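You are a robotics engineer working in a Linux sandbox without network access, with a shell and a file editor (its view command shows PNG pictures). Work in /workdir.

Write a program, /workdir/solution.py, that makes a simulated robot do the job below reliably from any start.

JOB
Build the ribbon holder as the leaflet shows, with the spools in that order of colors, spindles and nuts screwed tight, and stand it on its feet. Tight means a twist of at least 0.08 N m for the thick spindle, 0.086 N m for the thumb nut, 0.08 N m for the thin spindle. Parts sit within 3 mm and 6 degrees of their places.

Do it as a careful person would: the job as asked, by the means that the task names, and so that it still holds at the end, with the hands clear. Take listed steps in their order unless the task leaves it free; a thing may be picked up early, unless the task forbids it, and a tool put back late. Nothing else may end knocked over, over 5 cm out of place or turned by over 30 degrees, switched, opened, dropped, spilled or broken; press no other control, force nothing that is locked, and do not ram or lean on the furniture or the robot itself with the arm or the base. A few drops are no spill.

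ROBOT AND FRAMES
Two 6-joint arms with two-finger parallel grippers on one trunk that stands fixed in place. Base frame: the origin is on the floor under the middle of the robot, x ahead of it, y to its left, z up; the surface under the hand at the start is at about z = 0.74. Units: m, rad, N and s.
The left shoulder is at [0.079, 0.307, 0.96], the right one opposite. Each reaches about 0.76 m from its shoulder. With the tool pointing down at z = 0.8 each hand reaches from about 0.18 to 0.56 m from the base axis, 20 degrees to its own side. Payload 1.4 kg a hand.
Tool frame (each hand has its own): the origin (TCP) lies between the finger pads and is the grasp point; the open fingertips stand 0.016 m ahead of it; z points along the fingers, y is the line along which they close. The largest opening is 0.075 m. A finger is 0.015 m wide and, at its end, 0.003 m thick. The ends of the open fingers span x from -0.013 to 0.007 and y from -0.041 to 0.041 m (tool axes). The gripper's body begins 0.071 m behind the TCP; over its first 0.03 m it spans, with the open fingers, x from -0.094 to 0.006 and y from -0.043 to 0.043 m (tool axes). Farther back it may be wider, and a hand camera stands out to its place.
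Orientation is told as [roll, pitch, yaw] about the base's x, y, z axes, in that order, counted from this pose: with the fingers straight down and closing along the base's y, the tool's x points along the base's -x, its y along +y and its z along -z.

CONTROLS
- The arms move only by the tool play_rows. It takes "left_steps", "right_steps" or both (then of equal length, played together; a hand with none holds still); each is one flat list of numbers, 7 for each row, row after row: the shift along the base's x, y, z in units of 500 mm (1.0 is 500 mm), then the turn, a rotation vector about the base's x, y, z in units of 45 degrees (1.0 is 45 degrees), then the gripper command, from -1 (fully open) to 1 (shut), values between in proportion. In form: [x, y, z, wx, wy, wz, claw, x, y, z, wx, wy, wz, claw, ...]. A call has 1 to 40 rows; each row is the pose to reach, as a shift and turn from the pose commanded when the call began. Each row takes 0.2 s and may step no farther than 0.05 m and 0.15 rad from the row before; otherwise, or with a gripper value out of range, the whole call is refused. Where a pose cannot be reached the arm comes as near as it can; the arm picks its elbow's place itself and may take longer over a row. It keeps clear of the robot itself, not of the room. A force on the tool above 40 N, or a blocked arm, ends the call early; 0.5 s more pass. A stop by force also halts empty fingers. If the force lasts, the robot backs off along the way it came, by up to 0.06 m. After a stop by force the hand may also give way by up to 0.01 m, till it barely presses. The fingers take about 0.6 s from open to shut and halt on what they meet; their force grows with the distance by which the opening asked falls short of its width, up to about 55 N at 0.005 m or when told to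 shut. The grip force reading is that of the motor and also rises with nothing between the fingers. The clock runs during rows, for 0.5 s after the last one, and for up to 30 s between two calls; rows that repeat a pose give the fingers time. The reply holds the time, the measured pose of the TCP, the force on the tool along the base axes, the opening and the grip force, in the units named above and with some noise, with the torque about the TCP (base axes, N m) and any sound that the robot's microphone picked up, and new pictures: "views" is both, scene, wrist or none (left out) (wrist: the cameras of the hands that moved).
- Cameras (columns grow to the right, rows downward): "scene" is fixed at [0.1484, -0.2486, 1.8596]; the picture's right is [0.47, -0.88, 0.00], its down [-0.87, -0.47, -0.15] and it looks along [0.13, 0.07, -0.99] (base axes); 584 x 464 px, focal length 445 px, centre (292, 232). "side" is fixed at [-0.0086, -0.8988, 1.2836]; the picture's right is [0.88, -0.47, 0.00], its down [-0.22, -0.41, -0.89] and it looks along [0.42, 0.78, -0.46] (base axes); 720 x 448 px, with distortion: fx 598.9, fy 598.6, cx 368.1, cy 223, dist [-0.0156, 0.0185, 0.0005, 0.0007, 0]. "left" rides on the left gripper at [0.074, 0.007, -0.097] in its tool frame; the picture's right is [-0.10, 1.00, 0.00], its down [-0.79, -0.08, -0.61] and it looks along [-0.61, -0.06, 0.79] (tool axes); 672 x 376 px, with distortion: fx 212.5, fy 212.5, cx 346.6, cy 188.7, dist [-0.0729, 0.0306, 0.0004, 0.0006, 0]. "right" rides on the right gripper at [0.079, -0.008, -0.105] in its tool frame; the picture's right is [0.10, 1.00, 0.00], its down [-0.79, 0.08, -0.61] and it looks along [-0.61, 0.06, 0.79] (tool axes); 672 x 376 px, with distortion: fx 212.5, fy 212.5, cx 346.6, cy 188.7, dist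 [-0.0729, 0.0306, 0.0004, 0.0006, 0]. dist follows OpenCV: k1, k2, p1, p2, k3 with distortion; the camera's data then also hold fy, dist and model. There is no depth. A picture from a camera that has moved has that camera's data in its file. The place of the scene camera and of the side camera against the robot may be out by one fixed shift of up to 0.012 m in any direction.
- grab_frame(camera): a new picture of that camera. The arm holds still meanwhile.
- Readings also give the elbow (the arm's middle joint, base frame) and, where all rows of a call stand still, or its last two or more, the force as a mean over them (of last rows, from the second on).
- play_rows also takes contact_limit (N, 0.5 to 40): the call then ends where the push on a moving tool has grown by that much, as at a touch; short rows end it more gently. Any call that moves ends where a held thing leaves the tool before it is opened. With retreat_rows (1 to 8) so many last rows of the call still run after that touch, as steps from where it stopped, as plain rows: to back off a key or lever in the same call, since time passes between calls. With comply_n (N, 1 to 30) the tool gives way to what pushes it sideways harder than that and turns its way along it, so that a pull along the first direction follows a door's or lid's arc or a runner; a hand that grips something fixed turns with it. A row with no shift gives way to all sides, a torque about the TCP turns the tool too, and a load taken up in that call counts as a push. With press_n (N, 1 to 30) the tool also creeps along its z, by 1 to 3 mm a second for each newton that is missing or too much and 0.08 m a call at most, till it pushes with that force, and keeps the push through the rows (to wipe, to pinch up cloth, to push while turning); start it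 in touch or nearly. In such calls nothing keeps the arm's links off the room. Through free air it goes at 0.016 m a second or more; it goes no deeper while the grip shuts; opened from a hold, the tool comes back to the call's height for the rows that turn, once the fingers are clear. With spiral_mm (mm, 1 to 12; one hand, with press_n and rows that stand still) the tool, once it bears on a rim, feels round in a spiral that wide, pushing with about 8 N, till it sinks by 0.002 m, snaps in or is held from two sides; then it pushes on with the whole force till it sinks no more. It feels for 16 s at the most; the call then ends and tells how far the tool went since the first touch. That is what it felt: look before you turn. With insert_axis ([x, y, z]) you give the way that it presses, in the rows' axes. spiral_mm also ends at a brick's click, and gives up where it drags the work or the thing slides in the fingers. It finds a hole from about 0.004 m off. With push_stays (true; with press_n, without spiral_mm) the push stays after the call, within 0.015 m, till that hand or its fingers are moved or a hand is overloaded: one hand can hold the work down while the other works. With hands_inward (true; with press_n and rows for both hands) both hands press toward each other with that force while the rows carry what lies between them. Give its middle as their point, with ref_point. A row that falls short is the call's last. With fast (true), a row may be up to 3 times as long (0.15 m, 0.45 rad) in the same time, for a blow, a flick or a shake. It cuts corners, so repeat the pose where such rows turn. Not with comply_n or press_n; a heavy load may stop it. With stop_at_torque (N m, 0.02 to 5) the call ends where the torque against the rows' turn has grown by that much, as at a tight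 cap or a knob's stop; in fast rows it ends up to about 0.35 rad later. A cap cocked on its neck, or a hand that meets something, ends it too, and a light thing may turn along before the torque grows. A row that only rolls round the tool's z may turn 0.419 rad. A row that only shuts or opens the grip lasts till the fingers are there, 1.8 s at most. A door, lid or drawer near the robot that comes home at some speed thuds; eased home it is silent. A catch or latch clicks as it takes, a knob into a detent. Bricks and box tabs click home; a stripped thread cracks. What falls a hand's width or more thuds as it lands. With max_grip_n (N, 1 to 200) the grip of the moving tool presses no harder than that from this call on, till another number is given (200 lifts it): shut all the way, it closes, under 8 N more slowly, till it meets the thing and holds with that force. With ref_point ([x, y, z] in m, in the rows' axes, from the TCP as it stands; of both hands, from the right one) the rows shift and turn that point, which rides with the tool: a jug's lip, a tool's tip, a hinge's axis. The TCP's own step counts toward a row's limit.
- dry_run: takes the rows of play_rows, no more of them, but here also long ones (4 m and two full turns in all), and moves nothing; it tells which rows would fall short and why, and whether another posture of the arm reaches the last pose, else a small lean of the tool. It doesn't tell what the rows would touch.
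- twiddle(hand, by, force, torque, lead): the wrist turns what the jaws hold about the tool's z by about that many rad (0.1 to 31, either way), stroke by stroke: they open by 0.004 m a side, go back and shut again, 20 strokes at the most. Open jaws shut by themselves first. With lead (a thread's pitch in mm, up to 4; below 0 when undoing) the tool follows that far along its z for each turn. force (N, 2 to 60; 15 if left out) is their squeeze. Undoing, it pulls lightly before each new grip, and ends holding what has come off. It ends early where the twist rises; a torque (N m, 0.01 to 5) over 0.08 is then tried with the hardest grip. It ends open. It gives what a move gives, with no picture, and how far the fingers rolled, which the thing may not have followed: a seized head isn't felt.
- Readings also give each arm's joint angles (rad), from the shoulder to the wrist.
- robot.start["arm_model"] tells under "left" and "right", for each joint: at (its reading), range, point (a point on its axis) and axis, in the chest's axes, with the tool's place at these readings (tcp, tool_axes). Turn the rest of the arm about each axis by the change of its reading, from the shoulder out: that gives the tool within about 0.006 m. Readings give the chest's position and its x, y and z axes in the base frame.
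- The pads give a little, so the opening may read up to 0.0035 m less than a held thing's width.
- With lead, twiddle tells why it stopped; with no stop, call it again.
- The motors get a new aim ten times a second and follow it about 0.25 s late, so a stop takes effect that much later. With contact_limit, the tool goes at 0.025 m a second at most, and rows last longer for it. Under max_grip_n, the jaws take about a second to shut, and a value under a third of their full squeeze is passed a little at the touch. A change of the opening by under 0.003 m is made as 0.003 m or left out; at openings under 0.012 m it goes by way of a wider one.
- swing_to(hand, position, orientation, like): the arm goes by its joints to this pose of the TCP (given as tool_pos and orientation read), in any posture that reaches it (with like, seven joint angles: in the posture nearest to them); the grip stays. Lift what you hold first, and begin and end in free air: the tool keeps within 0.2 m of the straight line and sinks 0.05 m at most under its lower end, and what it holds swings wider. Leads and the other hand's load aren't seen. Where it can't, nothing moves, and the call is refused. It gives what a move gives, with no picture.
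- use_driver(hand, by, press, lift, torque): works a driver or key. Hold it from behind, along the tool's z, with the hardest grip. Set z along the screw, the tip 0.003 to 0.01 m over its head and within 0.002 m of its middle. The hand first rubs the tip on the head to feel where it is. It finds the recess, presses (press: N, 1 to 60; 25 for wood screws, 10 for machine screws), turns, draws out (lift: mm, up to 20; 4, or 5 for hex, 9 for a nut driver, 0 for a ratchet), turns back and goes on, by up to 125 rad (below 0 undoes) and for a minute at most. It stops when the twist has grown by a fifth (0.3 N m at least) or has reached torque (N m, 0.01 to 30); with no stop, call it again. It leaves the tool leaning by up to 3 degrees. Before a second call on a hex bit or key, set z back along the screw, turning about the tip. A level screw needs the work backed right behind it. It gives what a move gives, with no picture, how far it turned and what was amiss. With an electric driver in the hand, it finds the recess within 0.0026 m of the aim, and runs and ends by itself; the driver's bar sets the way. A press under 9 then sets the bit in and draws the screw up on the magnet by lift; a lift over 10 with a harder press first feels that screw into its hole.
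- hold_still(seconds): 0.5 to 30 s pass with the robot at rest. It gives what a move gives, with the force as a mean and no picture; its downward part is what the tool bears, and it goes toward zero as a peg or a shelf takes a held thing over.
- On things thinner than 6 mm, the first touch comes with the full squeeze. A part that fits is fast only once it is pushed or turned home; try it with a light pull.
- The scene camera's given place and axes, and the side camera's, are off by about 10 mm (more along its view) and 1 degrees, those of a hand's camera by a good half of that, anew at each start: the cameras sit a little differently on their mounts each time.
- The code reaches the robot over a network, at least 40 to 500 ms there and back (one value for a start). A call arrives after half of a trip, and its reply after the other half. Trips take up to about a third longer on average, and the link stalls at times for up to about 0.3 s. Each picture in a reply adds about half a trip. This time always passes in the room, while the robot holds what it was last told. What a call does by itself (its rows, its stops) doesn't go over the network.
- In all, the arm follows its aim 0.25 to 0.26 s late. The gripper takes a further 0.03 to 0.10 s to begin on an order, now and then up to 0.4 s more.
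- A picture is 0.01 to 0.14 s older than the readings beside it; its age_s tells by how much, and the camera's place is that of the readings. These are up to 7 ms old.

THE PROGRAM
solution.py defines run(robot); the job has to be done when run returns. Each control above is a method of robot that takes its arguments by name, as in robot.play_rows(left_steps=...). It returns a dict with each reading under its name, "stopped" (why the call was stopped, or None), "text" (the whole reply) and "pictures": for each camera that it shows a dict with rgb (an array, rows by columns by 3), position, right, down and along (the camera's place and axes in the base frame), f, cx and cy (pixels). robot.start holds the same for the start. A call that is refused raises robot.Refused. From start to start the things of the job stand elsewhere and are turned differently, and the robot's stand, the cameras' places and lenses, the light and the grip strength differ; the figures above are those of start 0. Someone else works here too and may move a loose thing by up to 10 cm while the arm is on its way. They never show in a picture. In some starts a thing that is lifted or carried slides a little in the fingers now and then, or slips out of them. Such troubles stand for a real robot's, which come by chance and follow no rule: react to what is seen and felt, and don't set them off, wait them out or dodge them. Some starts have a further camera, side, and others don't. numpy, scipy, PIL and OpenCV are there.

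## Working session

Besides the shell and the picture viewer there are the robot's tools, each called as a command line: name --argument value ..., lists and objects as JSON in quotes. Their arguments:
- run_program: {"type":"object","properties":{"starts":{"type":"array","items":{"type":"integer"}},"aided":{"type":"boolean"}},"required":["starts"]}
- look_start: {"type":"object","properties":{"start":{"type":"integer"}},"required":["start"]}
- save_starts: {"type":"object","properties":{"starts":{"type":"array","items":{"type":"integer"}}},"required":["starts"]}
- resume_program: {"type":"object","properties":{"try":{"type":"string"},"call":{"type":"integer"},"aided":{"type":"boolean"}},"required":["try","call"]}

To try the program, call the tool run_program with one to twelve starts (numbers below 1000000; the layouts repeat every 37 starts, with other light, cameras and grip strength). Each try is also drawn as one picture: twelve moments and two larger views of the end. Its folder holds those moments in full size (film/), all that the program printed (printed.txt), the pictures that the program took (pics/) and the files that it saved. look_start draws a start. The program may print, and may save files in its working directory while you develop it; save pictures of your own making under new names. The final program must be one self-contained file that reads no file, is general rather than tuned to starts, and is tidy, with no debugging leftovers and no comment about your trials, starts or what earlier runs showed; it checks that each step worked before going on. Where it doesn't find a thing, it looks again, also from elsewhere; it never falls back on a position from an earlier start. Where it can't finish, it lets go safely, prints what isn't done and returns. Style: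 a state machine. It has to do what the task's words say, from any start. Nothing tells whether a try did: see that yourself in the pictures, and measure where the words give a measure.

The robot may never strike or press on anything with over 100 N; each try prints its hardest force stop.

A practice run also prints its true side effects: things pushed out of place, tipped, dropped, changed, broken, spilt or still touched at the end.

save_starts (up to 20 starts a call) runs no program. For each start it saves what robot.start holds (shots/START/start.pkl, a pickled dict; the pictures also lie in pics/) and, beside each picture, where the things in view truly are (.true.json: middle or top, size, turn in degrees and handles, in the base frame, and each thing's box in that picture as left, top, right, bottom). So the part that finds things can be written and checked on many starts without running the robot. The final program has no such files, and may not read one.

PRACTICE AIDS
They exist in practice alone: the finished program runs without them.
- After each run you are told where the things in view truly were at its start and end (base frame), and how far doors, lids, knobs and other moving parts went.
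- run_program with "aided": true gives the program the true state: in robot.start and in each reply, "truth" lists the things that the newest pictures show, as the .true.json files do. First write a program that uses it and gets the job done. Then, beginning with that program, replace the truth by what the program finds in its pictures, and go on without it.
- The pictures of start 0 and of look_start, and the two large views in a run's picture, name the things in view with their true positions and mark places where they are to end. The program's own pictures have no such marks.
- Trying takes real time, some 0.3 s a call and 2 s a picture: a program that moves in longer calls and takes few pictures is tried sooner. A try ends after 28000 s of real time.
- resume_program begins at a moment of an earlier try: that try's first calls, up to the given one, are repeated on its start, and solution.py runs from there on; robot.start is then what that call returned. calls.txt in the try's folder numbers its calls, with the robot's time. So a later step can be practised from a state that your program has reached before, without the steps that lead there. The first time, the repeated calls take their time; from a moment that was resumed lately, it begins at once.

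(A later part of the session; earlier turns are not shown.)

```bash
cd /workdir; cat src/p9_job.py; cat dev/harness.py
```

```text
# ---------------------------------------------------------------------------
# The job
# ---------------------------------------------------------------------------

STACKS = {"thin": ("pink", "orange", "teal", "blue", "purple"), "thick": ("red", "yellow", "green")}
ORDER = ("thick", "thin", "rail", *STACKS["thin"], *STACKS["thick"], "plain panel", *NUTS)
# Where each part ends, in the frame of the threaded panel.
SEATS = {name: Pose((*HOLE[name], 0)) for name in HOLE}
SEATS.update({name: Pose((*HOLE[spindle], count * SPOOLS[name][1][4]))
              for spindle, names in STACKS.items() for count, name in enumerate(names, 1)})
SEATS["plain panel"] = Pose((0, 0, BODY + PANEL))
NUT_SPINDLE = dict(zip(NUTS, STACKS))
SEATS.update({name: Pose((*HOLE[NUT_SPINDLE[name]], BODY + PANEL + NUT_HEIGHT)) for name in NUTS})
# The length of thread that each screwed part has to go down.
THREADS = {"thick": 0.01, "thin": 0.01, **dict.fromkeys(NUTS, STUD - PANEL)}
# The state that puts each part on.
MOUNTING = {"rail": "push_in", "plain panel": "lay_on", **dict.fromkeys(SPOOLS, "slip_on"),
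            **dict.fromkeys(THREADS, "start_thread")}
# So many troubles are put up with at one step of the leaflet.
PATIENCE = 10
# The tool's pose on a panel that it grips by its rounded edge.
SIDE_GRIP = Pose((0.036, -0.003, -PANEL / 2), [(0, 0, -1), (-1, 0, 0), (0, 1, 0)])
# The plain panel is the same either way up.
FLIPS = (Pose(), Pose((0, 0, -PANEL), about(0, math.pi)))


class Job:
    """The state machine. Each state does a step, checks it and names the next."""

    def __init__(self, robot):
        self.link = Link(robot)
        self.left, self.right = self.arms = [Arm(self.link, hand) for hand in ("left", "right")]
        self.scene = Scene(self.arms)
        self.eyes = Eyes(self.scene)
        self.hands = Hands(self.scene, self.eyes)
        self.things = self.scene.things
        self.views, self.landmarks = [], None
        self.to_do = list(ORDER)
        self.tight, self.threading, self.stands = set(), False, False
        self.troubles = collections.Counter()
        self.state, self.failed = "survey", None

    @property
    def holder(self):
        return self.things[HOLDER]

    @property
    def part(self):
        return self.things[self.to_do[0]]

    @property
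    def seat(self):
        return self.holder.pose @ SEATS[self.part.name]

    @property
    def setbacks(self):
        """How many troubles there have been at the present step of the leaflet."""
        return self.troubles[len(self.to_do)]

    def take_views(self, arm, postures):
        for joints in postures:
            self.views.append(self.scene.view_from(arm, joints))
            mark_spools(self.views[-1])
        self.scene.park(arm)

    def take_stock(self):
        """Calibrates the arms and lists the things that the pictures so far show."""
        poses, _ = calibrate(self.arms, self.views)
        panel = make_panel(HOLDER)
        panel.pose = find_flat_panel(panel, self.views)
        if panel.pose is None:
            raise Trouble("the threaded panel is not to be seen")
        for view in self.views:
            mark_panel(view, panel, self.scene.standing(self.things.get(panel.name)))
        poses, _ = calibrate(self.arms, self.views)
        near = nearest_views(self.views, panel, panel.pose, 4)
        panel.pose, _ = pin_down(panel, near, panel.pose, 0.02, LYING)
        board = find_board(self.views, panel)
        if board is None:
            raise Trouble("the board and its racks are not to be seen")
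        self.scene.board = make_board(board)
        things = [panel, *racked_things(board)]
        things += [make_spool(name, SPOOLS[name][1], poses[name]) for name in SPOOLS if name in poses]
        self.things.clear()
        self.things.update({thing.name: thing for thing in things})
        for name, pose in zip(NUTS, find_nuts(self.views, self.scene)):
            self.things[name] = make_nut(name, pose)
        self.landmarks = np.array([pose.p for pose in poses.values()])

    def survey(self):
        """Looks over the table from high up with both arms; a repeat looks from elsewhere."""
        aside = self.setbacks % 3 * np.array([0.08, 0, 0, 0, 0, 0.25])
        for arm in self.arms:
            self.scene.park(arm)
            arm.shake([arm.aimed_joints])
        for arm in self.arms:
            self.take_views(arm, (LOOKOUTS + aside) * MIRROR[arm.hand])
        self.take_stock()
        return "look_closer"

    def look_closer(self):
        """Looks from near by in many postures, which pins the calibration down, until all parts are found."""
        for arm in self.arms:
            used = [view.joints for view in self.views if view.arm is arm][len(LOOKOUTS):]
            self.take_views(arm, varied_postures(self.scene, arm, self.landmarks, 9, used))
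        self.take_stock()
        missing = [name for name in ORDER if name not in self.things]
        if missing:
            self.landmarks = self.scene.board.pose(grid(0.15, *BOARD_HALF))
            raise Trouble("not to be seen: " + ", ".join(missing))
        return "place_holder"

    def unfit_from_above(self, pose):
        """How badly a pose of the holder suits work on its spindles with the hand upright."""
        radii = np.linalg.norm((pose(HOLES) - ROOT["right"])[:, :2], axis=1)
        racked = [thing.pose.p[:2] for thing in self.scene.standing() if thing.name in RACK_Y]
        if (span(pose(SEATS[self.part.name].p) - ROOT["right"]) > 0.448
                or (racked and cdist(pose(HOLES)[:, :2], racked).min() < 0.07)):
            return math.inf
        return 6 * max(0.0, radii.max() - 0.38, 0.28 - radii.min())

    def unfit_from_side(self, pose):
        """How badly a pose of the holder suits work with the hand level."""
        tool = pose @ SEATS["plain panel"] @ SIDE_GRIP
        if joint_room(inverse("right", tool)) < 0:
            return math.inf
        room = min(joint_room(self.right.solve(tool.backed(back))) for back in (0, 0.04))
        handle = min(map(span, pose(HOLES) - ROOT["right"]))
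        beyond = 2 * max(0.0, handle - 0.5) + 8 * max(0.0, handle - 0.535)
        if self.to_do:
            beyond += 1.5 * max(0.0, span(pose.p - ROOT["left"]) - 0.52)
        return 3 * max(0.0, 0.15 - room) + beyond if room > 0.04 else math.inf

    def place_holder(self):
        """Brings the holder to where the right arm can do the next step on it."""
        if self.to_do and self.part.name != "plain panel":
            turns = (0.0, -0.3, 0.3, -0.6, 0.6) if self.holder.handles else (0.0,)
            self.hands.arrange(self.unfit_from_above, turns)
            return "take_part" if self.holder.handles else "gather"
        turns = wrap(np.radians(np.arange(-130, -29, 8)) - self.holder.pose.yaw)
        self.hands.arrange(self.unfit_from_side, (0.0, *turns))
        return "take_panel" if self.to_do else "stand_up"

    def gather(self):
        """Brings in the loose parts that are awkward to get at, while the holder is still low."""
        for thing in self.scene.standing():
            if thing.name in LOOSE and not any(grasp_for(self.scene, arm, thing, FORWARD_LEAN[:4]) for arm in self.arms):
                self.hands.relocate(thing)
        return "take_part"

    def take_part(self):
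        """Takes the next round part into the right hand, unless the holder keeps both hands from it."""
        part = self.part
        if (part.name in LOOSE and self.holder in neighbours(self.scene, part)
                and not any(grasp_for(self.scene, arm, part, ANY_LEAN) for arm in self.arms[::-1])):
            return "make_room"
        self.hands.fetch(part, SMALL_LEAN if part.name in SPOOLS else (0.0,))
        return MOUNTING[part.name]

    def make_room(self):
        """Moves the holder away from the next part, and brings that part into the open."""
        place = self.part.pose.p

        def unfitness(pose):
            if cdist(pose(RIM)[:, :2], [place[:2]]).min() < HAND_LENGTH + 0.015:
                return math.inf
            return 6 * max(0.0, min(map(span, pose(HOLES) - ROOT["right"])) - 0.43)

        self.hands.arrange(unfitness, (0.0, -0.5, 0.5))
        for _ in range(3):
            self.hands.relocate(self.part)
            if span(self.part.pose.p - place) > 0.02:
                return "place_holder"
        raise Trouble(f"neither hand can get at the {self.part.name}")

    def start_thread(self):
        """Sets a spindle or nut on its thread and turns it once; a nut then can't fall off."""
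        arm, name, thread = self.right, self.part.name, THREADS[self.part.name]
        home = self.hands.line_up(
            SEATS[name], lambda seat: orbit(arm, seat, arm.held, -ROLL, ROLL, 1.0)[0], thread + 0.014)
        up = self.holder.pose.axis
        touch = self.hands.feel_rim(home.shifted(thread * up), 0.008)
        if name == "thick":
            # Its thread begins right at the tip, so there is no drop to be felt.
            spot = self.hands.set_on(touch, 0.007)
        else:
            spot = self.hands.feel_in(touch, 0.007, 0.002)
        found, self.threading = self.seat.shifted(spot), True
        self.hands.stroke(found.shifted(thread * up), 0.016)
        if name not in NUTS:
            return "try_thread"
        self.hands.ease(found, views="wrist")
        if self.eyes.locate(self.holder, arm.look()) and span((arm.pose @ arm.held).p - self.seat.p) > 0.007:
            self.threading = False
            raise Trouble(f"the {name} is beside its stud")
        return "tighten"

    def reach_thread(self):
        """Takes hold again of a spindle or nut that stands on its thread, and turns it once."""
        arm, part, held = self.right, self.part, in_fingers(self.part.tips)
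        self.scene.make_way(arm)
        arm.set_opening(part.width + 2 * FINGER_ROOM)
        pose = orbit(arm, part.pose, held, -ROLL, ROLL, 1.0)[0]
        self.scene.travel(arm, pose.backed(0.055))
        self.hands.take(arm, part, pose, held, 0.055)
        self.threading = True
        self.hands.stroke(part.pose, 0.016, stop_at_torque=0.09)
        return "try_thread"

    def try_thread(self):
        """Pulls lightly at the part: if its thread has taken, the holder comes along."""
        arm, name, start = self.right, self.part.name, self.right.pose
        sunk, self.threading = np.linalg.norm((start @ arm.held).p - self.seat.p) < 0.009, False
        for _ in range(2):
            self.hands.hoist(arm, 0.007)
            view = arm.look()
            lift = self.eyes.lift_of_holder(self.holder, SEATS[name], view, arm.pose.p[2] - start.p[2])
            if sunk and not self.eyes.locate(self.holder, view) if lift is None else lift > 0.004:
                break
        else:
            raise Trouble(f"the thread of the {name} didn't take")
        arm.slide(start.shifted(-0.002 * UP), 0.01, fading=3, free=False, views="wrist")
        drift = (arm.pose @ arm.held).p - self.seat.p
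        self.holder.pose = self.holder.pose.shifted(drift * (1, 1, 0))
        self.eyes.locate(self.holder, arm.look())
        return "tighten"

    def tighten(self):
        """Screws the part down until the twist stops a fresh stroke at once.

        Pressed on the board as it is, the holder only turns along at a far
        greater twist than is asked for, so that too shows the part tight.
        """
        arm, part, seat = self.right, self.part, self.seat
        arm.load, arm.held, part.pose = None, in_fingers(part.tips), seat
        stopped = self.threading = False
        for _ in range(32):
            home, yaw = stopped, self.holder.pose.yaw
            self.hands.regrip(part, seat)
            stopped = self.hands.stroke(seat, PRESS, stop_at_torque=0.15 if home else 0.09)
            self.hands.ease(seat, views="wrist")
            self.eyes.locate(self.holder, arm.look())
            if span(self.seat.p - seat.p) > 0.003:
                part.pose = seat = self.seat
            turned_along = wrap(yaw - self.holder.pose.yaw) > 0.35
            if turned_along or (home and stopped and arm.joints[5] < 0.6 - ROLL):
                self.tight.add(part.name)
                arm.set_opening(part.width + 2 * FINGER_ROOM)
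                self.hands.withdraw(arm)
                return "check_part"
        raise Trouble(f"the {part.name} doesn't get tight")

    def stance_over(self, seat, rise):
        arm = self.right
        stance = best_stance(
            self.scene, arm, seat, [arm.held], min(WIDEST, arm.load.width + 0.012),
            lambda pose: [pose.shifted(part * rise * UP) for part in (0, 0.5, 1)], [arm.load])
        if stance is None:
            raise Trouble(f"the hand has no room to put the {arm.load.name} in")
        return stance.pose

    def push_in(self):
        """Puts the rail's dowel into its hole."""
        arm, dowel = self.right, ROD_FOOT["rail"][1]
        home = self.hands.line_up(SEATS["rail"], lambda seat: self.stance_over(seat, 0.05), dowel + 0.014)
        up = self.holder.pose.axis
        self.hands.feel_in(self.hands.feel_rim(home.shifted(dowel * up), 0.011), 0.01, 0.004)
        arm.slide(home.shifted(-0.02 * up), fading=3, free=False)
        arm.relax()
        arm.let_go(0.006)
        self.hands.withdraw(arm, 0.05, up)
        return "check_part"

    def slip_on(self):
        """Slips a spool over its spindle, down to its place or as far as the hand can follow."""
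        arm, spool = self.right, self.part
        x, y, level = SEATS[spool.name].p
        lowest = max(level + 0.001, BODY + STUD - 0.074 - spool.tips)
        rise = BODY + STUD + spool.height + 0.016 - lowest
        goal = self.hands.line_up(Pose((x, y, lowest)), lambda seat: self.stance_over(seat, rise), rise)
        up = self.holder.pose.axis
        self.hands.feel_in(goal.shifted((BODY + spool.height - lowest) * up), 0.012, 0.005)
        arm.slide(goal, 0.007, fading=4, free=False)
        if (arm.pose.p - goal.p) @ up > 0.008:
            raise Trouble(f"the {spool.name} spool stuck on its spindle")
        arm.let_go(0.006)
        spool.pose = self.seat
        self.hands.withdraw(arm, BODY + STUD - lowest - spool.tips + 0.01, up)
        return "check_part"

    def take_panel(self):
        """Takes the plain panel out of its rack, by its rounded edge."""
        arm, panel = self.right, self.part
        self.eyes.find(panel)
        self.scene.make_way(arm)
        grasp = max((panel.pose @ flip @ SIDE_GRIP for flip in FLIPS), key=lambda pose: joint_room(
            np.array([arm.solve(pose), arm.solve(pose.backed(0.04))])))
        arm.set_opening(PANEL + 2 * FINGER_ROOM)
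        self.scene.travel(arm, grasp.backed(0.04))
        self.hands.take(arm, panel, grasp, SIDE_GRIP.inverse(), 0.04)
        self.hands.withdraw(arm, 0.035)
        return "lay_on"

    def lay_on(self):
        """Lowers the plain panel over the studs, guided by the left hand's camera."""
        arm = self.right
        over = arm.solve(self.seat.shifted((STUD + 0.025) * UP) @ arm.held.inverse())
< truncated lines 309-314 >
...18, 0.009):
            arm.slide(studs.shifted((PANEL + height) * up) @ arm.held.inverse(), 0.01)
            arm.held = arm.pose.inverse() @ self.eyes.watch(arm, self.left.look())
        goal = self.hands.find_studs(studs, view.camera.p)
        arm.slide(goal.shifted(-(STUD + 0.015) * up) @ arm.held.inverse(), 0.004, fading=5, free=False)
        if (self.eyes.watch(arm, self.left.look()).p - self.seat.p) @ up > 0.006:
            raise Trouble("the plain panel doesn't go down")
        arm.relax()
        arm.let_go(0.005)
        self.hands.withdraw(arm, 0.04)
        return "check_part"

    def stand_up(self):
        """Takes the holder by its upper panel and stands it on the panels' straight edges."""
        arm, holder = self.right, self.holder
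        grip = SEATS["plain panel"] @ SIDE_GRIP
        self.scene.make_way(arm)
        holder.width = PANEL
        arm.set_opening(PANEL + 2 * FINGER_ROOM)
        view = self.scene.view_from(arm, (holder.pose @ grip).backed(0.04))
        if not self.eyes.refine(holder, view) and self.failed != "stand_up":
            raise Trouble("the holder is not to be seen from the side")
        self.hands.take(arm, holder, holder.pose @ grip, grip.inverse(), 0.04)
        pose = plan_standing(self.scene, arm)
        self.hands.hoist(arm, 0.015)
        arm.lose_aim()
        self.scene.travel(arm, pose.shifted(0.025 * UP))
        arm.slide(pose.shifted(-0.012 * UP), 0.004, fading=5, free=False)
        arm.let_go(FINGER_ROOM)
        holder.pose = pose @ arm.held
        self.hands.withdraw(arm)
        return "inspect"

    def check_part(self):
        """Sees that the part sits at its place, and counts it to the holder."""
        part, seat = self.part, SEATS[self.part.name]
        gap = self.eyes.height_over(part, self.holder, seat)
        if gap is None:
            self.complain(f"the {part.name} is not at its place")
            return "place_holder"
        if gap > 0.007 or part.name in THREADS.keys() - self.tight:
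            self.complain(f"the {part.name} is not home")
            self.tight.discard(part.name)
            part.pose = self.seat.shifted(gap * UP)
            return "reach_thread" if part.name in THREADS else "place_holder"
        mount(self.holder, self.things.pop(self.to_do.pop(0)), seat)
        return "place_holder"

    def inspect(self):
        """Sees that the holder stands on its feet."""
        holder, pose = self.holder, self.holder.pose
        attitudes = [Pose(pose.p, about(2, bearing(pose.R[:, 1]) - math.pi / 2) @ axes)
                     for axes in (ON_FEET.R, np.eye(3))]
        for arm, goal in self.eyes.outlooks(holder):
            view = self.eyes.look_from(arm, goal)
            for holder.pose, state in zip(attitudes, ("finish", "place_holder")):
                if self.eyes.locate(holder, view):
                    return state
            holder.pose = pose
        raise Trouble("the holder is not to be seen standing")

    def finish(self):
        self.stands = True
        for arm in self.arms:
            self.scene.park(arm)
        return "done"

    def recover(self):
        """Brings the arms to rest after a trouble, and picks the step to go on with."""
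        for arm in self.arms:
            self.hands.come_to_rest(arm)
        mounting = self.failed in ("start_thread", "reach_thread", "try_thread", "tighten",
                                   "push_in", "slip_on", "lay_on", "check_part")
        if mounting and self.right.load:
            if self.threading:
                return "try_thread"
            self.scene.park(self.left)
            self.hands.lift_clear()
            afresh = self.hands.holds_askew() or self.setbacks % 3 == 0
            if not (afresh and self.part.name in LOOSE):
                return MOUNTING[self.part.name]
            self.hands.put_aside(self.right)
            return "place_holder"
        self.threading = False
        for arm in self.arms:
            self.hands.free(arm)
        if self.failed in ("survey", "look_closer", "inspect", "finish"):
            return self.failed
        return "check_part" if mounting else "inspect" if self.failed == "stand_up" else "place_holder"

    def give_up(self):
        """Lets go safely and tells what isn't done."""
        for arm in self.arms:
            for skill in (self.hands.come_to_rest, self.hands.free, self.scene.park):
                try:
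                    skill(arm)
                except Trouble as trouble:
                    print(f"While clearing the {arm.hand} hand: {trouble}.")
        if self.to_do:
            print("Not mounted:", ", ".join(self.to_do) + ".")
        if not self.stands:
            print("The holder has not been stood on its feet.")
        return "done"

    def complain(self, trouble):
        print(f"{self.state}: {trouble}.")
        self.troubles[len(self.to_do)] += 1

    def step(self):
        """Runs one state. Trouble leads to recovery, too much of it at one step to giving up."""
        if self.setbacks > PATIENCE:
            self.state = "give_up"
        try:
            self.state = getattr(self, self.state)()
        except Trouble as trouble:
            self.complain(trouble)
            if self.state != "recover":
                self.failed, self.state = self.state, "recover"


def mount(holder, part, seat):
    """Adds a part to the holder's shape, and notes by what the holder can now be carried."""
    x, y, top = seat.p
    if part.name in HOLE:
        holder.solids += rod_solids(part.name, (x, y))
    elif part.name == "plain panel":
        holder.solids.append(Plate(panel_outline(), BODY, top))
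        holder.marks = np.vstack([holder.marks, part.marks + (0, 0, top, 0, 0, 0, 0)])
    elif part.name in NUTS:
        holder.solids.append(nut_head(top, (x, y)))
    else:
        holder.plain_solids.append(Cylinder(part.width / 2 - 0.001, top - part.height, top - 0.002, (x, y)))
    if part.name in STACKS:
        holder.handles[part.name] = BODY, 0.006
    elif part.name == "plain panel":
        holder.handles = dict.fromkeys(STACKS, (top, 0.006))
    elif part.name in NUTS:
        holder.handles[NUT_SPINDLE[part.name]] = top + part.tips - 0.003, part.width


def run(robot):
    job = Job(robot)
    while job.state != "done":
        job.step()

# ---- dev harness ----
import pickle as _pk, time as _time, os as _os, sys as _sys, traceback as _tb, glob as _glob
np.set_printoptions(suppress=True, linewidth=220, precision=4)
class Recorder:
    def __init__(s, robot):
        s._r = robot; s.start = robot.start; s.Refused = robot.Refused; s.n = 0
        s._f = open('log.pkl', 'wb'); s._dump('start', {}, robot.start); s.last_truth = robot.start.get('truth')
    def _dump(s, name, k, r):
        _pk.dump((name, k, r), s._f); s._f.flush()
    def __getattr__(s, name):
        if name.startswith('_'): raise AttributeError(name)
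        def f(**k):
            s.n += 1
            try: r = getattr(s._r, name)(**k)
            except s.Refused as e:
                s._dump(name, k, {'refused': str(e)}); raise
            s._dump(name, k, r); s.last_truth = r.get('truth') or s.last_truth
            e = extra(r) if name != 'dry_run' else None
            if e and _J: log('   [%d] SAYS' % _J[0].callno(), e)
            return r
        return f
_LOGF = []; _J = []
def log(*a):
    if not _LOGF: _LOGF.append(open('notes.txt', 'w'))
    print(*a, file=_LOGF[0], flush=True)
def mm(v): return np.round(np.asarray(v) * 1000, 1)
def deg(v): return np.round(np.degrees(v), 1)
def extra(r):
    keys = ('time_s', 'left', 'right_', 'chest', 'right joints')
    return [l[:200] for l in r['text'].split('\n') if l and not l.startswith(keys) and not any(w in l for w in _DULL)]
_DULL = ('stops so far', 'rows played', 'Picture', 'picture')
Job.callno = lambda s: getattr(s, '_base', 0) + s.link.robot.n
def _key(r): return '%07.1f_%.3f_%.3f' % (r['time_s'], r['right_tool_pos'][0], r['left_tool_pos'][1])
def _P(p): return None if p is None else (p.p, p.R)
def snapshot(job):
    return dict(n=job.callno(), state=job.state, to_do=list(job.to_do), more={k: getattr(job, k) for k in ('tight', 'failed', 'threading')}, reply={k: v for k, v in job.link.reply.items() if k != 'pictures'},
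        board=_P(job.scene.board.pose), things={n: _P(t.pose) for n, t in job.things.items()},
        arms=[dict(errors=a.errors, mount=_P(a.mount), given=_P(a.given_mount), aim=_P(a.aim), known=a.aim_known, claw=a.claw, load=a.load and a.load.name, held=_P(a.held), origin=_P(a.origin)) for a in job.arms])
def checkpoint(job, tag=''):
    _os.makedirs('ck', exist_ok=True); d = snapshot(job)
    _pk.dump(d, open('ck/%04d_%s_%s.pkl' % (d['n'], job.state, _key(d['reply'])), 'wb'))
    log('=== call', d['n'], 'time', d['reply']['time_s'], 'cpu %.0f' % _time.process_time(), 'NEXT', job.state, job.to_do[:1])
def make_part(n):
    return make_spool(n, SPOOLS[n][1]) if n in SPOOLS else make_nut(n) if n in NUTS else make_rod(n) if n in HOLE else make_panel(n)
class _Stub:
    def __init__(s, r): s.start = dict(r, pictures={h: dict(right=(1,0,0), down=(0,1,0), along=(0,0,1), position=(0,0,0)) for h in ('left', 'right')})
def rebuild(d):
    Q = lambda x: None if x is None else Pose(*x)
    job = Job(_Stub(d['reply'])); job._base = d['n']; job.state = d['state']; job.to_do = list(d['to_do'])
    job.scene.board = make_board(Q(d['board'])); job.__dict__.update(d.get('more', {}))
    for n, p in d['things'].items(): job.things[n] = make_part(n); job.things[n].pose = Q(p)
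    for n in ORDER:
        if n not in job.to_do: mount(job.holder, make_part(n), SEATS[n])
    for a, e in zip(job.arms, d['arms']):
        a.errors, a.mount, a.given_mount, a.aim, a.aim_known, a.claw, a.held = e['errors'], Q(e['mount']), Q(e['given']), Q(e['aim']), e['known'], e['claw'], Q(e['held'])
        a.origin = Q(e.get('origin'))
        a.load = job.things[e['load']] if e['load'] else None
    return job
def restore(robot):
    if robot.start.get('time_s') == 0: job = Job(robot)
    else:
        found = sorted(_glob.glob('/workdir/runs/*/ck/*_%s.pkl' % _key(robot.start)))
        path, n = (found[-1], None) if found else open('/workdir/dev/resume.txt').read().split()
        job = rebuild(_pk.load(open(path, 'rb'))); job.link.robot = robot; job.link.reply = robot.start
        if n:
            job._base = int(n)
            for a in job.arms: a.lose_aim(); a.claw = 1.0 if a.reading('grasp_force') > 8 else 1 - 2 * min(a.opening, WIDEST) / WIDEST
        log('RESUMED', path, job._base)
    _J[:] = [job]; return job
def truths(job, names=None):
    out = []
    for t in job.link.robot.last_truth or []:
        if not names or any(n in t['name'] for n in names): out.append('%s %s y%s t%s' % (t['name'][:9], np.round(np.array(t['centre']) * 1000).astype(int), t['yaw'], t.get('tilt')))
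    return ' | '.join(out)
def pstr(p): return '%s yaw %.1f tilt %s' % (mm(p.p), deg(p.yaw), deg(turn_vector(turn_between(UP * np.sign(p.axis[2] + 1e-9), p.axis)))[:2])
def state(job, arm, tag, names=None):
    r = job.link.reply
    log('  [%d]' % job.callno(), tag, 't', r['time_s'], pstr(arm.pose), 'roll', deg(arm.joints[5]), 'aim-p', mm(arm.aim.p - read_pose(r, arm.hand).p), 'open', mm(arm.opening), 'F', arm.reading('wrist_force'), 'Mz', arm.reading('moment')[2])
    if names:
        if 'truth' not in r: job.link.robot.grab_frame(camera=arm.hand)
        log('       ', truths(job, names))
def _after(cls, name, fn):
    old = getattr(cls, name)
    def new(s, *a, **k):
        out = old(s, *a, **k); fn(s, out, *a, **k); return out
    setattr(cls, name, new)
def _tn(n): return ['spool'] if n in SPOOLS else ['nut'] if n in NUTS else [n[:5]]
def _near(job, thing):
    T = [t for t in job.link.robot.last_truth or [] if _tn(thing.name)[0] in t['name']]
    if not T: return ''
    t = min(T, key=lambda t: span(np.array(t['centre']) - thing.pose.p)); return 'TRUE %s y%s t%s' % (np.round(np.array(t['centre']) * 1000).astype(int), t['yaw'], t.get('tilt'))
_MET = []
_fit0 = fit
def fit(*a, **k):
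    out = _fit0(*a, **k); _MET.append('%.2f/%d' % out[1:]); return out
def _met():
    s = ' '.join(_MET[-3:]); _MET.clear(); return s
_after(Eyes, 'locate', lambda s, o, t, v: log('  [%d] locate' % _J[0].callno(), v.arm.hand[0], t.name, o, pstr(t.pose), '' if t.name in SPOOLS else _met(), _near(_J[0], t)))
_after(Eyes, 'gauge', lambda s, o, a, v: log('  [%d] gauge' % _J[0].callno(), a.load.name, mm(a.held.p), 'axis', a.held.axis, _met()))
_after(Eyes, 'watch', lambda s, o, a, v: log('  [%d] watch' % _J[0].callno(), pstr(o), 'off', mm(o.p - (a.pose @ a.held).p), _met(), truths(_J[0], ['panel'])))
_after(Eyes, 'height_over', lambda s, o, t, *a: log('  [%d] height' % _J[0].callno(), t.name, None if o is None else mm(o), _met()))
_after(Eyes, 'lift_of_holder', lambda s, o, *r: log('  [%d] lift' % _J[0].callno(), o and mm(o), _met()))
_after(Job, 'complain', lambda s, o, t: log('!!! [%d] TROUBLE' % s.callno(), s.state, s.to_do[:1], t))
_after(Hands, 'sink', lambda s, o, t, d: s.right.load.name == 'plain panel' and log('  [%d] sink' % _J[0].callno(), mm(o), mm(s.right.pose.p - t.p)))
_after(Hands, 'peck', lambda s, o, t, spot, *a: log('  [%d] peck' % _J[0].callno(), mm(spot)[:2], 'sunk', mm(o[0]), 'landed', mm(o[1])[:2], 'drift', mm(s.drift)[:2]))
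_after(Eyes, 'sight_studs', lambda s, o, a, h, *k: log('  [%d] studs' % _J[0].callno(), pstr(o[1]), 'vs', mm(o[1].p - h.pose((0, 0, BODY + STUD))), 'eye', mm(o[0].camera.p - o[1].p), _met()))
_after(Eyes, 'refine', lambda s, o, t, v: log('  [%d] refine' % _J[0].callno(), o, pstr(t.pose), _met()))
_cal0 = calibrate
def calibrate(*a):
    o = _cal0(*a); log('calibrated miss %.2f' % o[1], len(o[0]), [np.round(x.errors[0], 3).tolist() for x in a[0]]); return o
_after(Arm, 'grip', lambda s, o, t, f: state(_J[0], s, 'grip ' + s.hand[0] + ' ' + t.name))
_after(Arm, 'let_go', lambda s, o, r: state(_J[0], s, 'let go'))
_after(Arm, 'settle', lambda s, o, g, *a: log('  [%d] settled' % _J[0].callno(), mm(s.pose.p - g.p), deg(turn_vector(s.pose.R @ g.R.T))))
_after(Hands, 'stroke', lambda s, o, *a, **k: state(_J[0], s.right, 'stroke %s' % o))
_after(Hands, 'ease', lambda s, o, *a, **k: k and log('       ', truths(_J[0], ['thread', _J[0].to_do[0][:4].strip()])))
_after(Hands, 'drag', lambda s, o, a, t, g, *k: log('  [%d] dragged' % _J[0].callno(), t.name, pstr(g), 'guess', pstr(t.pose)))
_after(Hands, 'lead', lambda s, o, a, t, g, *k: log('  [%d] led to' % _J[0].callno(), pstr(g), 'guess', pstr(s.holder.pose)))
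def drive(job, until=lambda job: False):
    while job.state != 'done' and not until(job):
        if hasattr(job, 'step'): job.step()
        else: job.state = getattr(job, job.state)()
        if job.scene.board: checkpoint(job)
def run(robot):
    try: experiment(Recorder(robot))
    except Exception as e:
        log(_tb.format_exc()); print('EXC', repr(e)[:200])
```

```bash
cd /workdir; cat src/p2_arm.py src/p3_shapes.py
```

```text
# ---------------------------------------------------------------------------
# Arms
# ---------------------------------------------------------------------------

WIDEST = 0.075
# Per joint: the size of a shake that frees it, and how far it trails a steady motion.
FRICTION = np.array([0.007, 0.028, -0.018, 0.016, 0.012, 0.012])
LAG = np.array([0.005, 0.023, 0.014, 0.011, 0.01, 0.01])
# How far a joint may be sent beyond its working range.
OVERREACH = np.array([0.05, 0.05, 0.25, 0.02, 0.02, 0.05])
RESTING = np.array([0.0, 0.0, 1.5, 1.3, 0.0, 0.0])


class Link:
    """The robot, with its newest readings."""

    def __init__(self, robot):
        self.robot = robot
        self.reply = robot.start

    def call(self, name, **arguments):
        try:
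            reply = getattr(self.robot, name)(**arguments)
        except self.robot.Refused as refusal:
            raise Trouble(f"{name} was refused: {refusal}") from refusal
        if "left_tool_pos" in reply:
            self.reply = reply
        return reply


class Arm:
    """One arm: its calibration, and moves to true poses.

    Rows count from the pose last commanded, which the readings don't give;
    `aim` is the running estimate of it. Friction holds the joints short of
    the aim, so exact moves end in a fading shake that frees them. `berth` is
    the extra gap kept to the robot's trunk, near which it refuses poses.
    """

    def __init__(self, link, hand):
        self.link, self.hand = link, hand
        self.aim = read_pose(link.reply, hand)
        self.aim_known = False
        self.claw = -1.0
        self.berth = 0.0
        self.errors = np.zeros((3, 6))
        picture = link.reply["pictures"][hand]
        axes = np.column_stack([picture["right"], picture["down"], picture["along"]])
        camera = Pose(picture["position"], Rotation.from_matrix(axes).as_matrix())
        self.given_mount = self.mount = self.aim.inverse() @ camera
        self.load = self.held = self.origin = None

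    def reading(self, name):
        return np.array(self.link.reply[f"{self.hand}_{name}"])

    @property
    def opening(self):
        return float(self.reading("gripper_width"))

    @property
    def joints(self):
        return inverse(self.hand, read_pose(self.link.reply, self.hand))

    @property
    def aimed_joints(self):
        return inverse(self.hand, self.aim)

    @property
    def pose(self):
        return self.true_pose(self.joints)

    def true_pose(self, joints):
        return forward(self.hand, joints + joint_errors(self.errors, joints))

    def solve(self, pose):
        """The joint readings at which the tool truly has this pose."""
        true = inverse(self.hand, pose)
        joints = true - self.errors[0]
        for _ in range(2):
            joints = true - joint_errors(self.errors, joints)
        return joints

    def steps(self, poses):
        """The rows, as the robot takes them, that lead through some readings of the pose."""
        steps, turned = [], np.zeros(3)
        for pose in poses:
            shortest = turn_vector(pose.R @ self.aim.R.T)
            turned = min(shortest, shortest - 2 * math.pi * unit(shortest),
                         key=lambda vector: np.linalg.norm(vector - turned))
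            steps += [*(pose.p - self.aim.p) / 0.5, *turned / (math.pi / 4), self.claw]
        return {self.hand + "_steps": [float(step) for step in steps]}

    def play(self, rows, **options):
        """Plays joint vectors, with more put between where need be; returns why it stopped, if it did."""
        rows = list(np.clip(rows, LOWEST_JOINTS - OVERREACH, HIGHEST_JOINTS + OVERREACH))
        if not options.get("fast"):
            rows = self.rows_through(rows, 0.0485)
        for first in range(0, len(rows), 40):
            poses = [forward(self.hand, joints) for joints in rows[first:first + 40]]
            reply = self.link.call("play_rows", **self.steps(poses), **options)
            self.aim = poses[-1]
            if reply["stopped"]:
                self.lose_aim()
                return reply["stopped"]
            if "out of reach" in reply["text"]:
                self.lose_aim()
                if "at its end" not in reply["text"]:
                    self.berth = min(self.berth + 0.002, 0.008)
                raise Trouble(f"a pose was out of the {self.hand} arm's reach")
        return None

    def is_allowed(self, joints):
        """Asks the robot whether it would take a posture that is near its own body."""
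        halfway = forward(self.hand, (0.5 * joints[0], 0.5, 1.5, 1.14, 0, joints[5] / 2))
        steps = self.steps([halfway, forward(self.hand, joints)])
        return "last pose" not in self.link.call("dry_run", **steps)["text"]

    def lose_aim(self):
        self.aim, self.aim_known = read_pose(self.link.reply, self.hand), False

    def playable(self, rows, step=0.048):
        """Whether each row is near enough to the one before it."""
        points, axes = chain(self.hand, rows)
        moved = np.linalg.norm(np.diff(points[-1], axis=0), axis=1)
        traces = np.einsum("nij,nij->n", axes[1:], axes[:-1])
        return moved.max() < step and traces.min() > 1 + 2 * math.cos(0.145)

    def clears_trunk(self, rows):
        (*_, tcps), axes = chain(self.hand, rows)
        near = tcps[:, 0] < 0.32
        points = hand_skin(self.opening) @ axes[near].transpose(0, 2, 1) + tcps[near, None]
        return TRUNK.distance(points).min(initial=1) > 0.003

    def rows_to(self, start, goal, step=0.04):
        """Joint vectors from start to goal, spaced within the limits of a row."""
        for count in itertools.count(1):
            rows = np.linspace(start, goal, count + 1)
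            if self.playable(rows, step):
                return list(rows[1:])

    def rows_through(self, stations, step):
        return [row for start, goal in zip([self.aimed_joints, *stations], stations)
                for row in self.rows_to(start, goal, step)]

    def follow(self, stations, step=0.04):
        """Goes through free air by way of these joint vectors."""
        rows = self.rows_through(stations, step)
        for first in range(0, len(rows), 22):
            stopped = self.play(rows[first:first + 22])
            if stopped:
                raise Trouble(f"the {self.hand} arm was stopped: {stopped}")

    def shake(self, path, fading=10, free=True, **options):
        """Follows joint vectors with a shake that fades out at the last of them.

        Where the hand ends `free` of contact, its readings correct the aim.
        """
        middles = np.array([self.aimed_joints, *path, *[path[-1]] * (fading + 1)])
        sizes = np.array([0, 1.3, *[2.5] * (len(path) - 1), *np.linspace(2.5, 0.8, fading), 0])
        signs = (-1.0) ** np.arange(len(sizes))
        for most in np.arange(2.5, 0, -0.15):
            rows = middles + np.outer(np.minimum(sizes, most) * signs, FRICTION)
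            if self.playable(rows) and self.clears_trunk(rows[1:]):
                break
        stopped = self.play(rows[1:], **options)
        if stopped:
            raise Trouble(f"the {self.hand} arm was stopped: {stopped}")
        if free:
            reached = read_pose(self.link.reply, self.hand)
            trust = np.clip(np.linalg.norm(reached.p - self.aim.p) / 0.005, 0.35, 1.0)
            self.aim = self.aim.toward(reached, trust if self.aim_known else 1.0)
            self.aim_known = True

    def line(self, goal, step):
        """Joint vectors along the straight way from the pose aimed at to another."""
        start = self.true_pose(self.aimed_joints)
        length = max(np.linalg.norm(goal.p - start.p),
                     0.15 * np.linalg.norm(turn_vector(goal.R @ start.R.T)))
        count = max(1, math.ceil(length / step))
        return [self.solve(start.toward(goal, part / count)) for part in range(1, count + 1)]

    def slide(self, goal, step=0.005, **options):
        """Goes straight to a pose, shaking on the way so as to keep to the line."""
        self.shake(self.line(goal, step), **options)

    def relax(self):
        """Stops pressing on anything."""
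        self.slide(self.pose, 0.008, fading=3, free=False)

    def settle(self, goal, within=0.0015):
        """Comes to rest at a pose close by, in free air."""
        for _ in range(3):
            self.slide(goal, 0.01)
            if span(self.pose.p - goal.p) < within:
                return

    def sweep(self, poses, **options):
        """Moves steadily through poses, with each joint led by what it would trail.

        A stop on torque takes its axis from a call's first row, so the way to
        the first pose is then a call of its own.
        """
        rows = np.array([self.solve(pose) for pose in poses])
        led = rows + LAG * np.tanh(np.gradient(rows, axis=0) / 0.002)
        start = self.rows_to(self.aimed_joints, led[0])
        if "stop_at_torque" in options:
            return self.play(start) or self.play([*led[1:], rows[-1]], **options)
        return self.play([*start, *led[1:], rows[-1]], **options)

    def look(self):
        """The picture of the last call, if it took one, or else a new one."""
        pictures = self.link.reply.get("pictures") or {}
        if self.hand not in pictures:
            pictures = self.link.call("grab_frame", camera=self.hand)["pictures"]
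        return View(self, pictures[self.hand])

    def set_opening(self, opening, **options):
        self.claw = float(np.clip(1 - 2 * opening / WIDEST, -1, 1))
        self.play([self.aimed_joints], **options)

    def grip(self, thing, force):
        """Shuts the fingers on a thing and checks that it is between them."""
        self.set_opening(0.0, max_grip_n=force)
        for _ in range(2):
            if self.opening > thing.width + 0.002:
                self.play([self.aimed_joints] * 3)
        if not self.holds(thing):
            raise Trouble(f"the fingers missed the {thing.name}")

    def holds(self, thing):
        return self.claw > 0.99 and thing.width - 0.0045 < self.opening < thing.width + 0.003

    def take_up(self, thing, held):
        self.load, self.held, self.origin, self.aim_known = thing, held, self.pose @ held, False

    def let_go(self, room):
        """Opens the fingers by some room on each side of the load."""
        thing, self.load = self.load, None
        thing.pose, self.aim_known = self.pose @ self.held, False
        self.set_opening(thing.width + 2 * room)

# ---------------------------------------------------------------------------
# Shapes of the parts and of the hand
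# ---------------------------------------------------------------------------


def circle(radius, height, centre=(0, 0), count=32, brighter=0):
    """Edge samples round a level circle: point, tangent, and whether it is signed.

    `brighter` is 1 where the outside is whiter, -1 the inside, 0 if unknown.
    """
    angles = np.arange(count) * 2 * math.pi / count
    out = np.column_stack([np.cos(angles), np.sin(angles), np.zeros(count)])
    return np.column_stack([radius * out + (*centre, height),
                            np.cross(UP, out) * (brighter or 1), np.full(count, abs(brighter))])


def segment(start, end, spacing=0.004):
    start, end = np.asarray(start, float), np.asarray(end, float)
    count = max(1, round(np.linalg.norm(end - start) / spacing))
    points = start + (np.arange(count)[:, None] + 0.5) / count * (end - start)
    return np.column_stack([points, np.tile(unit(end - start), (count, 1)), np.zeros(count)])


class Solid:
    """The convex hull of some points, for tests of distance and of sight."""

    def __init__(self, corners):
        self.corners = np.array(corners, float)
        self.hull = ConvexHull(self.corners)
        planes = np.unique(self.hull.equations.round(6), axis=0)
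        self.normals, self.offsets = planes[:, :3], planes[:, 3]
        self.middle = self.corners.mean(0)
        self.reach = np.linalg.norm(self.corners - self.middle, axis=1).max()

    @functools.lru_cache(maxsize=64)
    def skin(self, spacing):
        """Points spread over the surface, the corners among them."""
        shares = np.linspace(0, 1, 2 + int(4 * self.reach / spacing))
        mixes = np.array([(a, b, 1 - a - b) for a in shares for b in shares if a + b < 1.001])
        points = (mixes @ self.corners[self.hull.simplices]).reshape(-1, 3)
        kept = np.unique((points / spacing).round(), axis=0, return_index=True)[1]
        return np.vstack([self.corners, points[kept]])

    def distance(self, points):
        return (points @ self.normals.T + self.offsets).max(-1)

    def hides(self, eye, points, grown):
        """Which lines of sight from the eye pass through the solid."""
        at_eye = self.normals @ eye + self.offsets - grown
        at_point = points @ self.normals.T + self.offsets - grown
        crossing = at_eye / (at_eye - at_point + 1e-12)
        enters = np.where(at_eye > 0, np.where(at_point > 0, 2, crossing), 0).max(-1)
        leaves = np.where((at_eye <= 0) & (at_point > 0), crossing, 1).min(-1)
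        return enters < leaves

    def edges(self, eye):
        return np.zeros((0, 7))


def box(low, high):
    return Solid(list(itertools.product(*zip(low, high))))


class Cylinder(Solid):
    """Stands along z; `rims` are the heights at which an end's edge shows."""

    def __init__(self, radius, low, high, centre=(0, 0), rims=()):
        super().__init__(np.vstack([circle(radius, z, centre, 20)[:, :3] for z in (low, high)]))
        self.radius, self.low, self.high = radius, low, high
        self.centre, self.rims = np.array(centre, float), rims

    def edges(self, eye):
        away = eye[:2] - self.centre
        half = math.acos(min(1.0, self.radius / (span(away) + 1e-9)))
        lines = [circle(self.radius, z, self.centre, 8 + int(1500 * self.radius)) for z in self.rims]
        for side in (-1, 1) if half else ():
            x, y = self.centre + self.radius * heading(bearing(away) + side * half)[:2]
            lines.append(segment((x, y, self.low + 0.002), (x, y, self.high - 0.002)))
        return np.vstack(lines + [super().edges(eye)])


class Plate(Solid):
    """A flat piece with a convex outline, which runs counterclockwise."""

    def __init__(self, outline, low, high):
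        super().__init__([(x, y, z) for x, y in outline for z in (low, high)])
        self.outline, self.low, self.high = np.array(outline), low, high

    def edges(self, eye):
        """The outline as the eye sees it."""
        lines = []
        near, far = (self.high, self.low) if eye[2] > self.low else (self.low, self.high)
        for start, end in zip(self.outline, np.roll(self.outline, -1, axis=0)):
            along, to_eye = end - start, eye[:2] - start
            side_shows = along[0] * to_eye[1] < along[1] * to_eye[0]
            for z in (near, far) if side_shows else (near,):
                lines.append(segment((*start, z), (*end, z), 0.005))
        return np.vstack(lines)


class Thing:
    """Something in the room: solids and face markings in its own frame.

    A part also has the `width` at which it is gripped, and a round one the
    level `tips` down to which the fingers reach along its side.
    """

    def __init__(self, name, solids, marks=(), pose=None):
        self.name, self.solids, self.pose = name, list(solids), pose
        self.marks = np.vstack([np.zeros((0, 7)), *marks])
        self.plain_solids = []

    @property
    def all_solids(self):
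        return self.solids + self.plain_solids

    @property
    def bottom(self):
        """The lowest point of the thing's axis, in its own frame."""
        return UP * min(solid.corners[:, 2].min() for solid in self.all_solids)

    def edges(self, eye):
        """Edge samples that the thing itself doesn't hide from an eye in its frame."""
        edges = np.vstack([self.marks] + [solid.edges(eye) for solid in self.solids])
        for solid in self.solids:
            edges = edges[~solid.hides(eye, edges[:, :3], -0.0005)]
        for solid in self.plain_solids:
            edges = edges[~solid.hides(eye, edges[:, :3], 0.0015)]
        return edges


TABLE, BOARD = 0.74, 0.749
PANEL, BODY, STUD = 0.012, 0.104, 0.024
HOLE = {"thick": (0.008, -0.04), "thin": (0.008, 0.04), "rail": (-0.03, 0.0)}
ROD_RADIUS = {"thick": 0.011, "thin": 0.007, "rail": 0.007}
ROD_FOOT = {"thick": (0.005, 0.01), "thin": (0.003, 0.01), "rail": (0.004, 0.0105)}
NUT_RADIUS, NUT_HEIGHT, NUT_HEAD = 0.014, 0.016, 0.0105
# Radii of the bore, the inner and outer edge of the coloured ring and the rim; height.
BROAD, NARROW = (0.012, 0.0164, 0.0248, 0.028, 0.033), (0.008, 0.0124, 0.0218, 0.025, 0.02)
# Each ribbon's colour as a share of the spool's white, and its spool's size.
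SPOOLS = {
    "pink": ((1.01, 0.73, 0.89), NARROW), "orange": ((0.94, 0.56, 0.29), NARROW),
    "teal": ((0.28, 0.66, 0.71), NARROW), "blue": ((0.29, 0.43, 0.76), NARROW),
    "purple": ((0.49, 0.36, 0.68), NARROW), "red": ((0.75, 0.29, 0.29), BROAD),
    "yellow": ((1.0, 0.9, 0.37), BROAD), "green": ((0.34, 0.58, 0.39), BROAD),
}
NUTS = ("nut 1", "nut 2")
HOLDER = "threaded panel"
LOOSE = (*SPOOLS, *NUTS)


def make_spool(name, size, pose=None):
    """The frame's origin is the middle of the upper face."""
    _, inner, outer, rim, height = size
    spool = Thing(name, [Solid(Cylinder(rim, -height, 0).corners)],
                  [circle(inner, 0, brighter=-1), circle(outer, 0, brighter=1)], pose)
    spool.size, spool.height = size, height
    spool.width, spool.tips = 2 * rim, max(-0.018, 0.006 - height)
    return spool


def nut_head(top, centre=(0, 0)):
    return Cylinder(NUT_RADIUS - 0.0002, top - NUT_HEAD, top, centre, rims=(top, top - NUT_HEAD))


def make_nut(name, pose=None, overturned=False):
    """The frame's origin is the middle of the upper face. The boss only shows when it is not underneath."""
    boss = Cylinder(0.008, -NUT_HEIGHT, -NUT_HEAD + 0.002, rims=(-NUT_HEIGHT,))
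    nut = Thing(name, [nut_head(0), boss if overturned else Solid(boss.corners)],
                [circle(0.003, 0, count=12, brighter=1)], pose)
    nut.height, nut.width, nut.tips = NUT_HEIGHT, 2 * NUT_RADIUS, -NUT_HEAD
    return nut


def panel_outline():
    """The straight edge, the foot, is at x = -0.045."""
    half = [(-0.045, -0.088)] + [
        (0.02 + 0.025 * math.sin(a), -0.0535 - 0.025 * math.cos(a))
        for a in np.linspace(0.15, math.pi / 2, 6)]
    return half + [(x, -y) for x, y in reversed(half)]


def make_panel(name, pose=None):
    """The frame's origin is the middle of the face with the holes in view."""
    radii = {"thick": 0.0035, "thin": 0.0035, "rail": 0.0042}
    if name == HOLDER:
        radii.update(thick=0.008, thin=0.006)
    marks = [circle(radius, z, HOLE[hole], 12) for hole, radius in radii.items() for z in (0, -PANEL)]
    panel = Thing(name, [Plate(panel_outline(), -PANEL, 0)], marks, pose)
    panel.width, panel.handles = PANEL, {}
    return panel


def rod_solids(name, centre=(0, 0)):
    """A spindle or the rail, standing on the lower end of its body; the edges are chamfered."""
    shoulder = BODY - 0.0015
    radius, tip = (0.0037, BODY + 0.0095) if name == "rail" else (0.003, BODY + STUD - 0.0007)
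    return [Cylinder(ROD_RADIUS[name], 0, shoulder, centre, rims=(0.0005, shoulder)),
            Cylinder(radius, BODY, tip, centre, rims=(tip,))]


def make_rod(name, pose=None):
    """Only the lower rim tells a lean along the line of sight, so it is sampled densely."""
    radius, length = ROD_FOOT[name]
    rod = Thing(name, rod_solids(name), [circle(ROD_RADIUS[name], 0.0005, count=40)], pose)
    rod.plain_solids.append(Cylinder(radius, -length, -0.002))
    rod.width, rod.tips = 2 * ROD_RADIUS[name], BODY - 0.02
    return rod


# A finger's corners, with y counted outward from its inner face.
FINGER = np.array([(0.007, 0, 0.016), (0.007, 0.003, 0.016), (-0.013, 0, 0.016),
                   (-0.013, 0.003, 0.016), (0.006, 0, -0.071), (0.006, 0.018, -0.06),
                   (-0.09, 0, -0.06), (-0.09, 0.018, -0.06), (-0.09, 0, -0.071)])
FINGERS = {side: Solid(FINGER * (1, side, 1)) for side in (-1, 1)}
FINGER_FACE = Solid([(x, y, z) for x, _, z in FINGER for y in (-1, 1)])
PALM = box((-0.094, -0.045, -0.101), (0.006, 0.045, -0.069))
TRUNK = box((-0.3, -0.43, 0), (0.167, 0.43, 0.866))


def hand_skin(opening):
    """Points spread over the fingers and the palm, in the tool's frame."""
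    fingers = [finger.skin(0.008) + (0, side * opening / 2, 0) for side, finger in FINGERS.items()]
    return np.vstack([*fingers, PALM.skin(0.014)])
```

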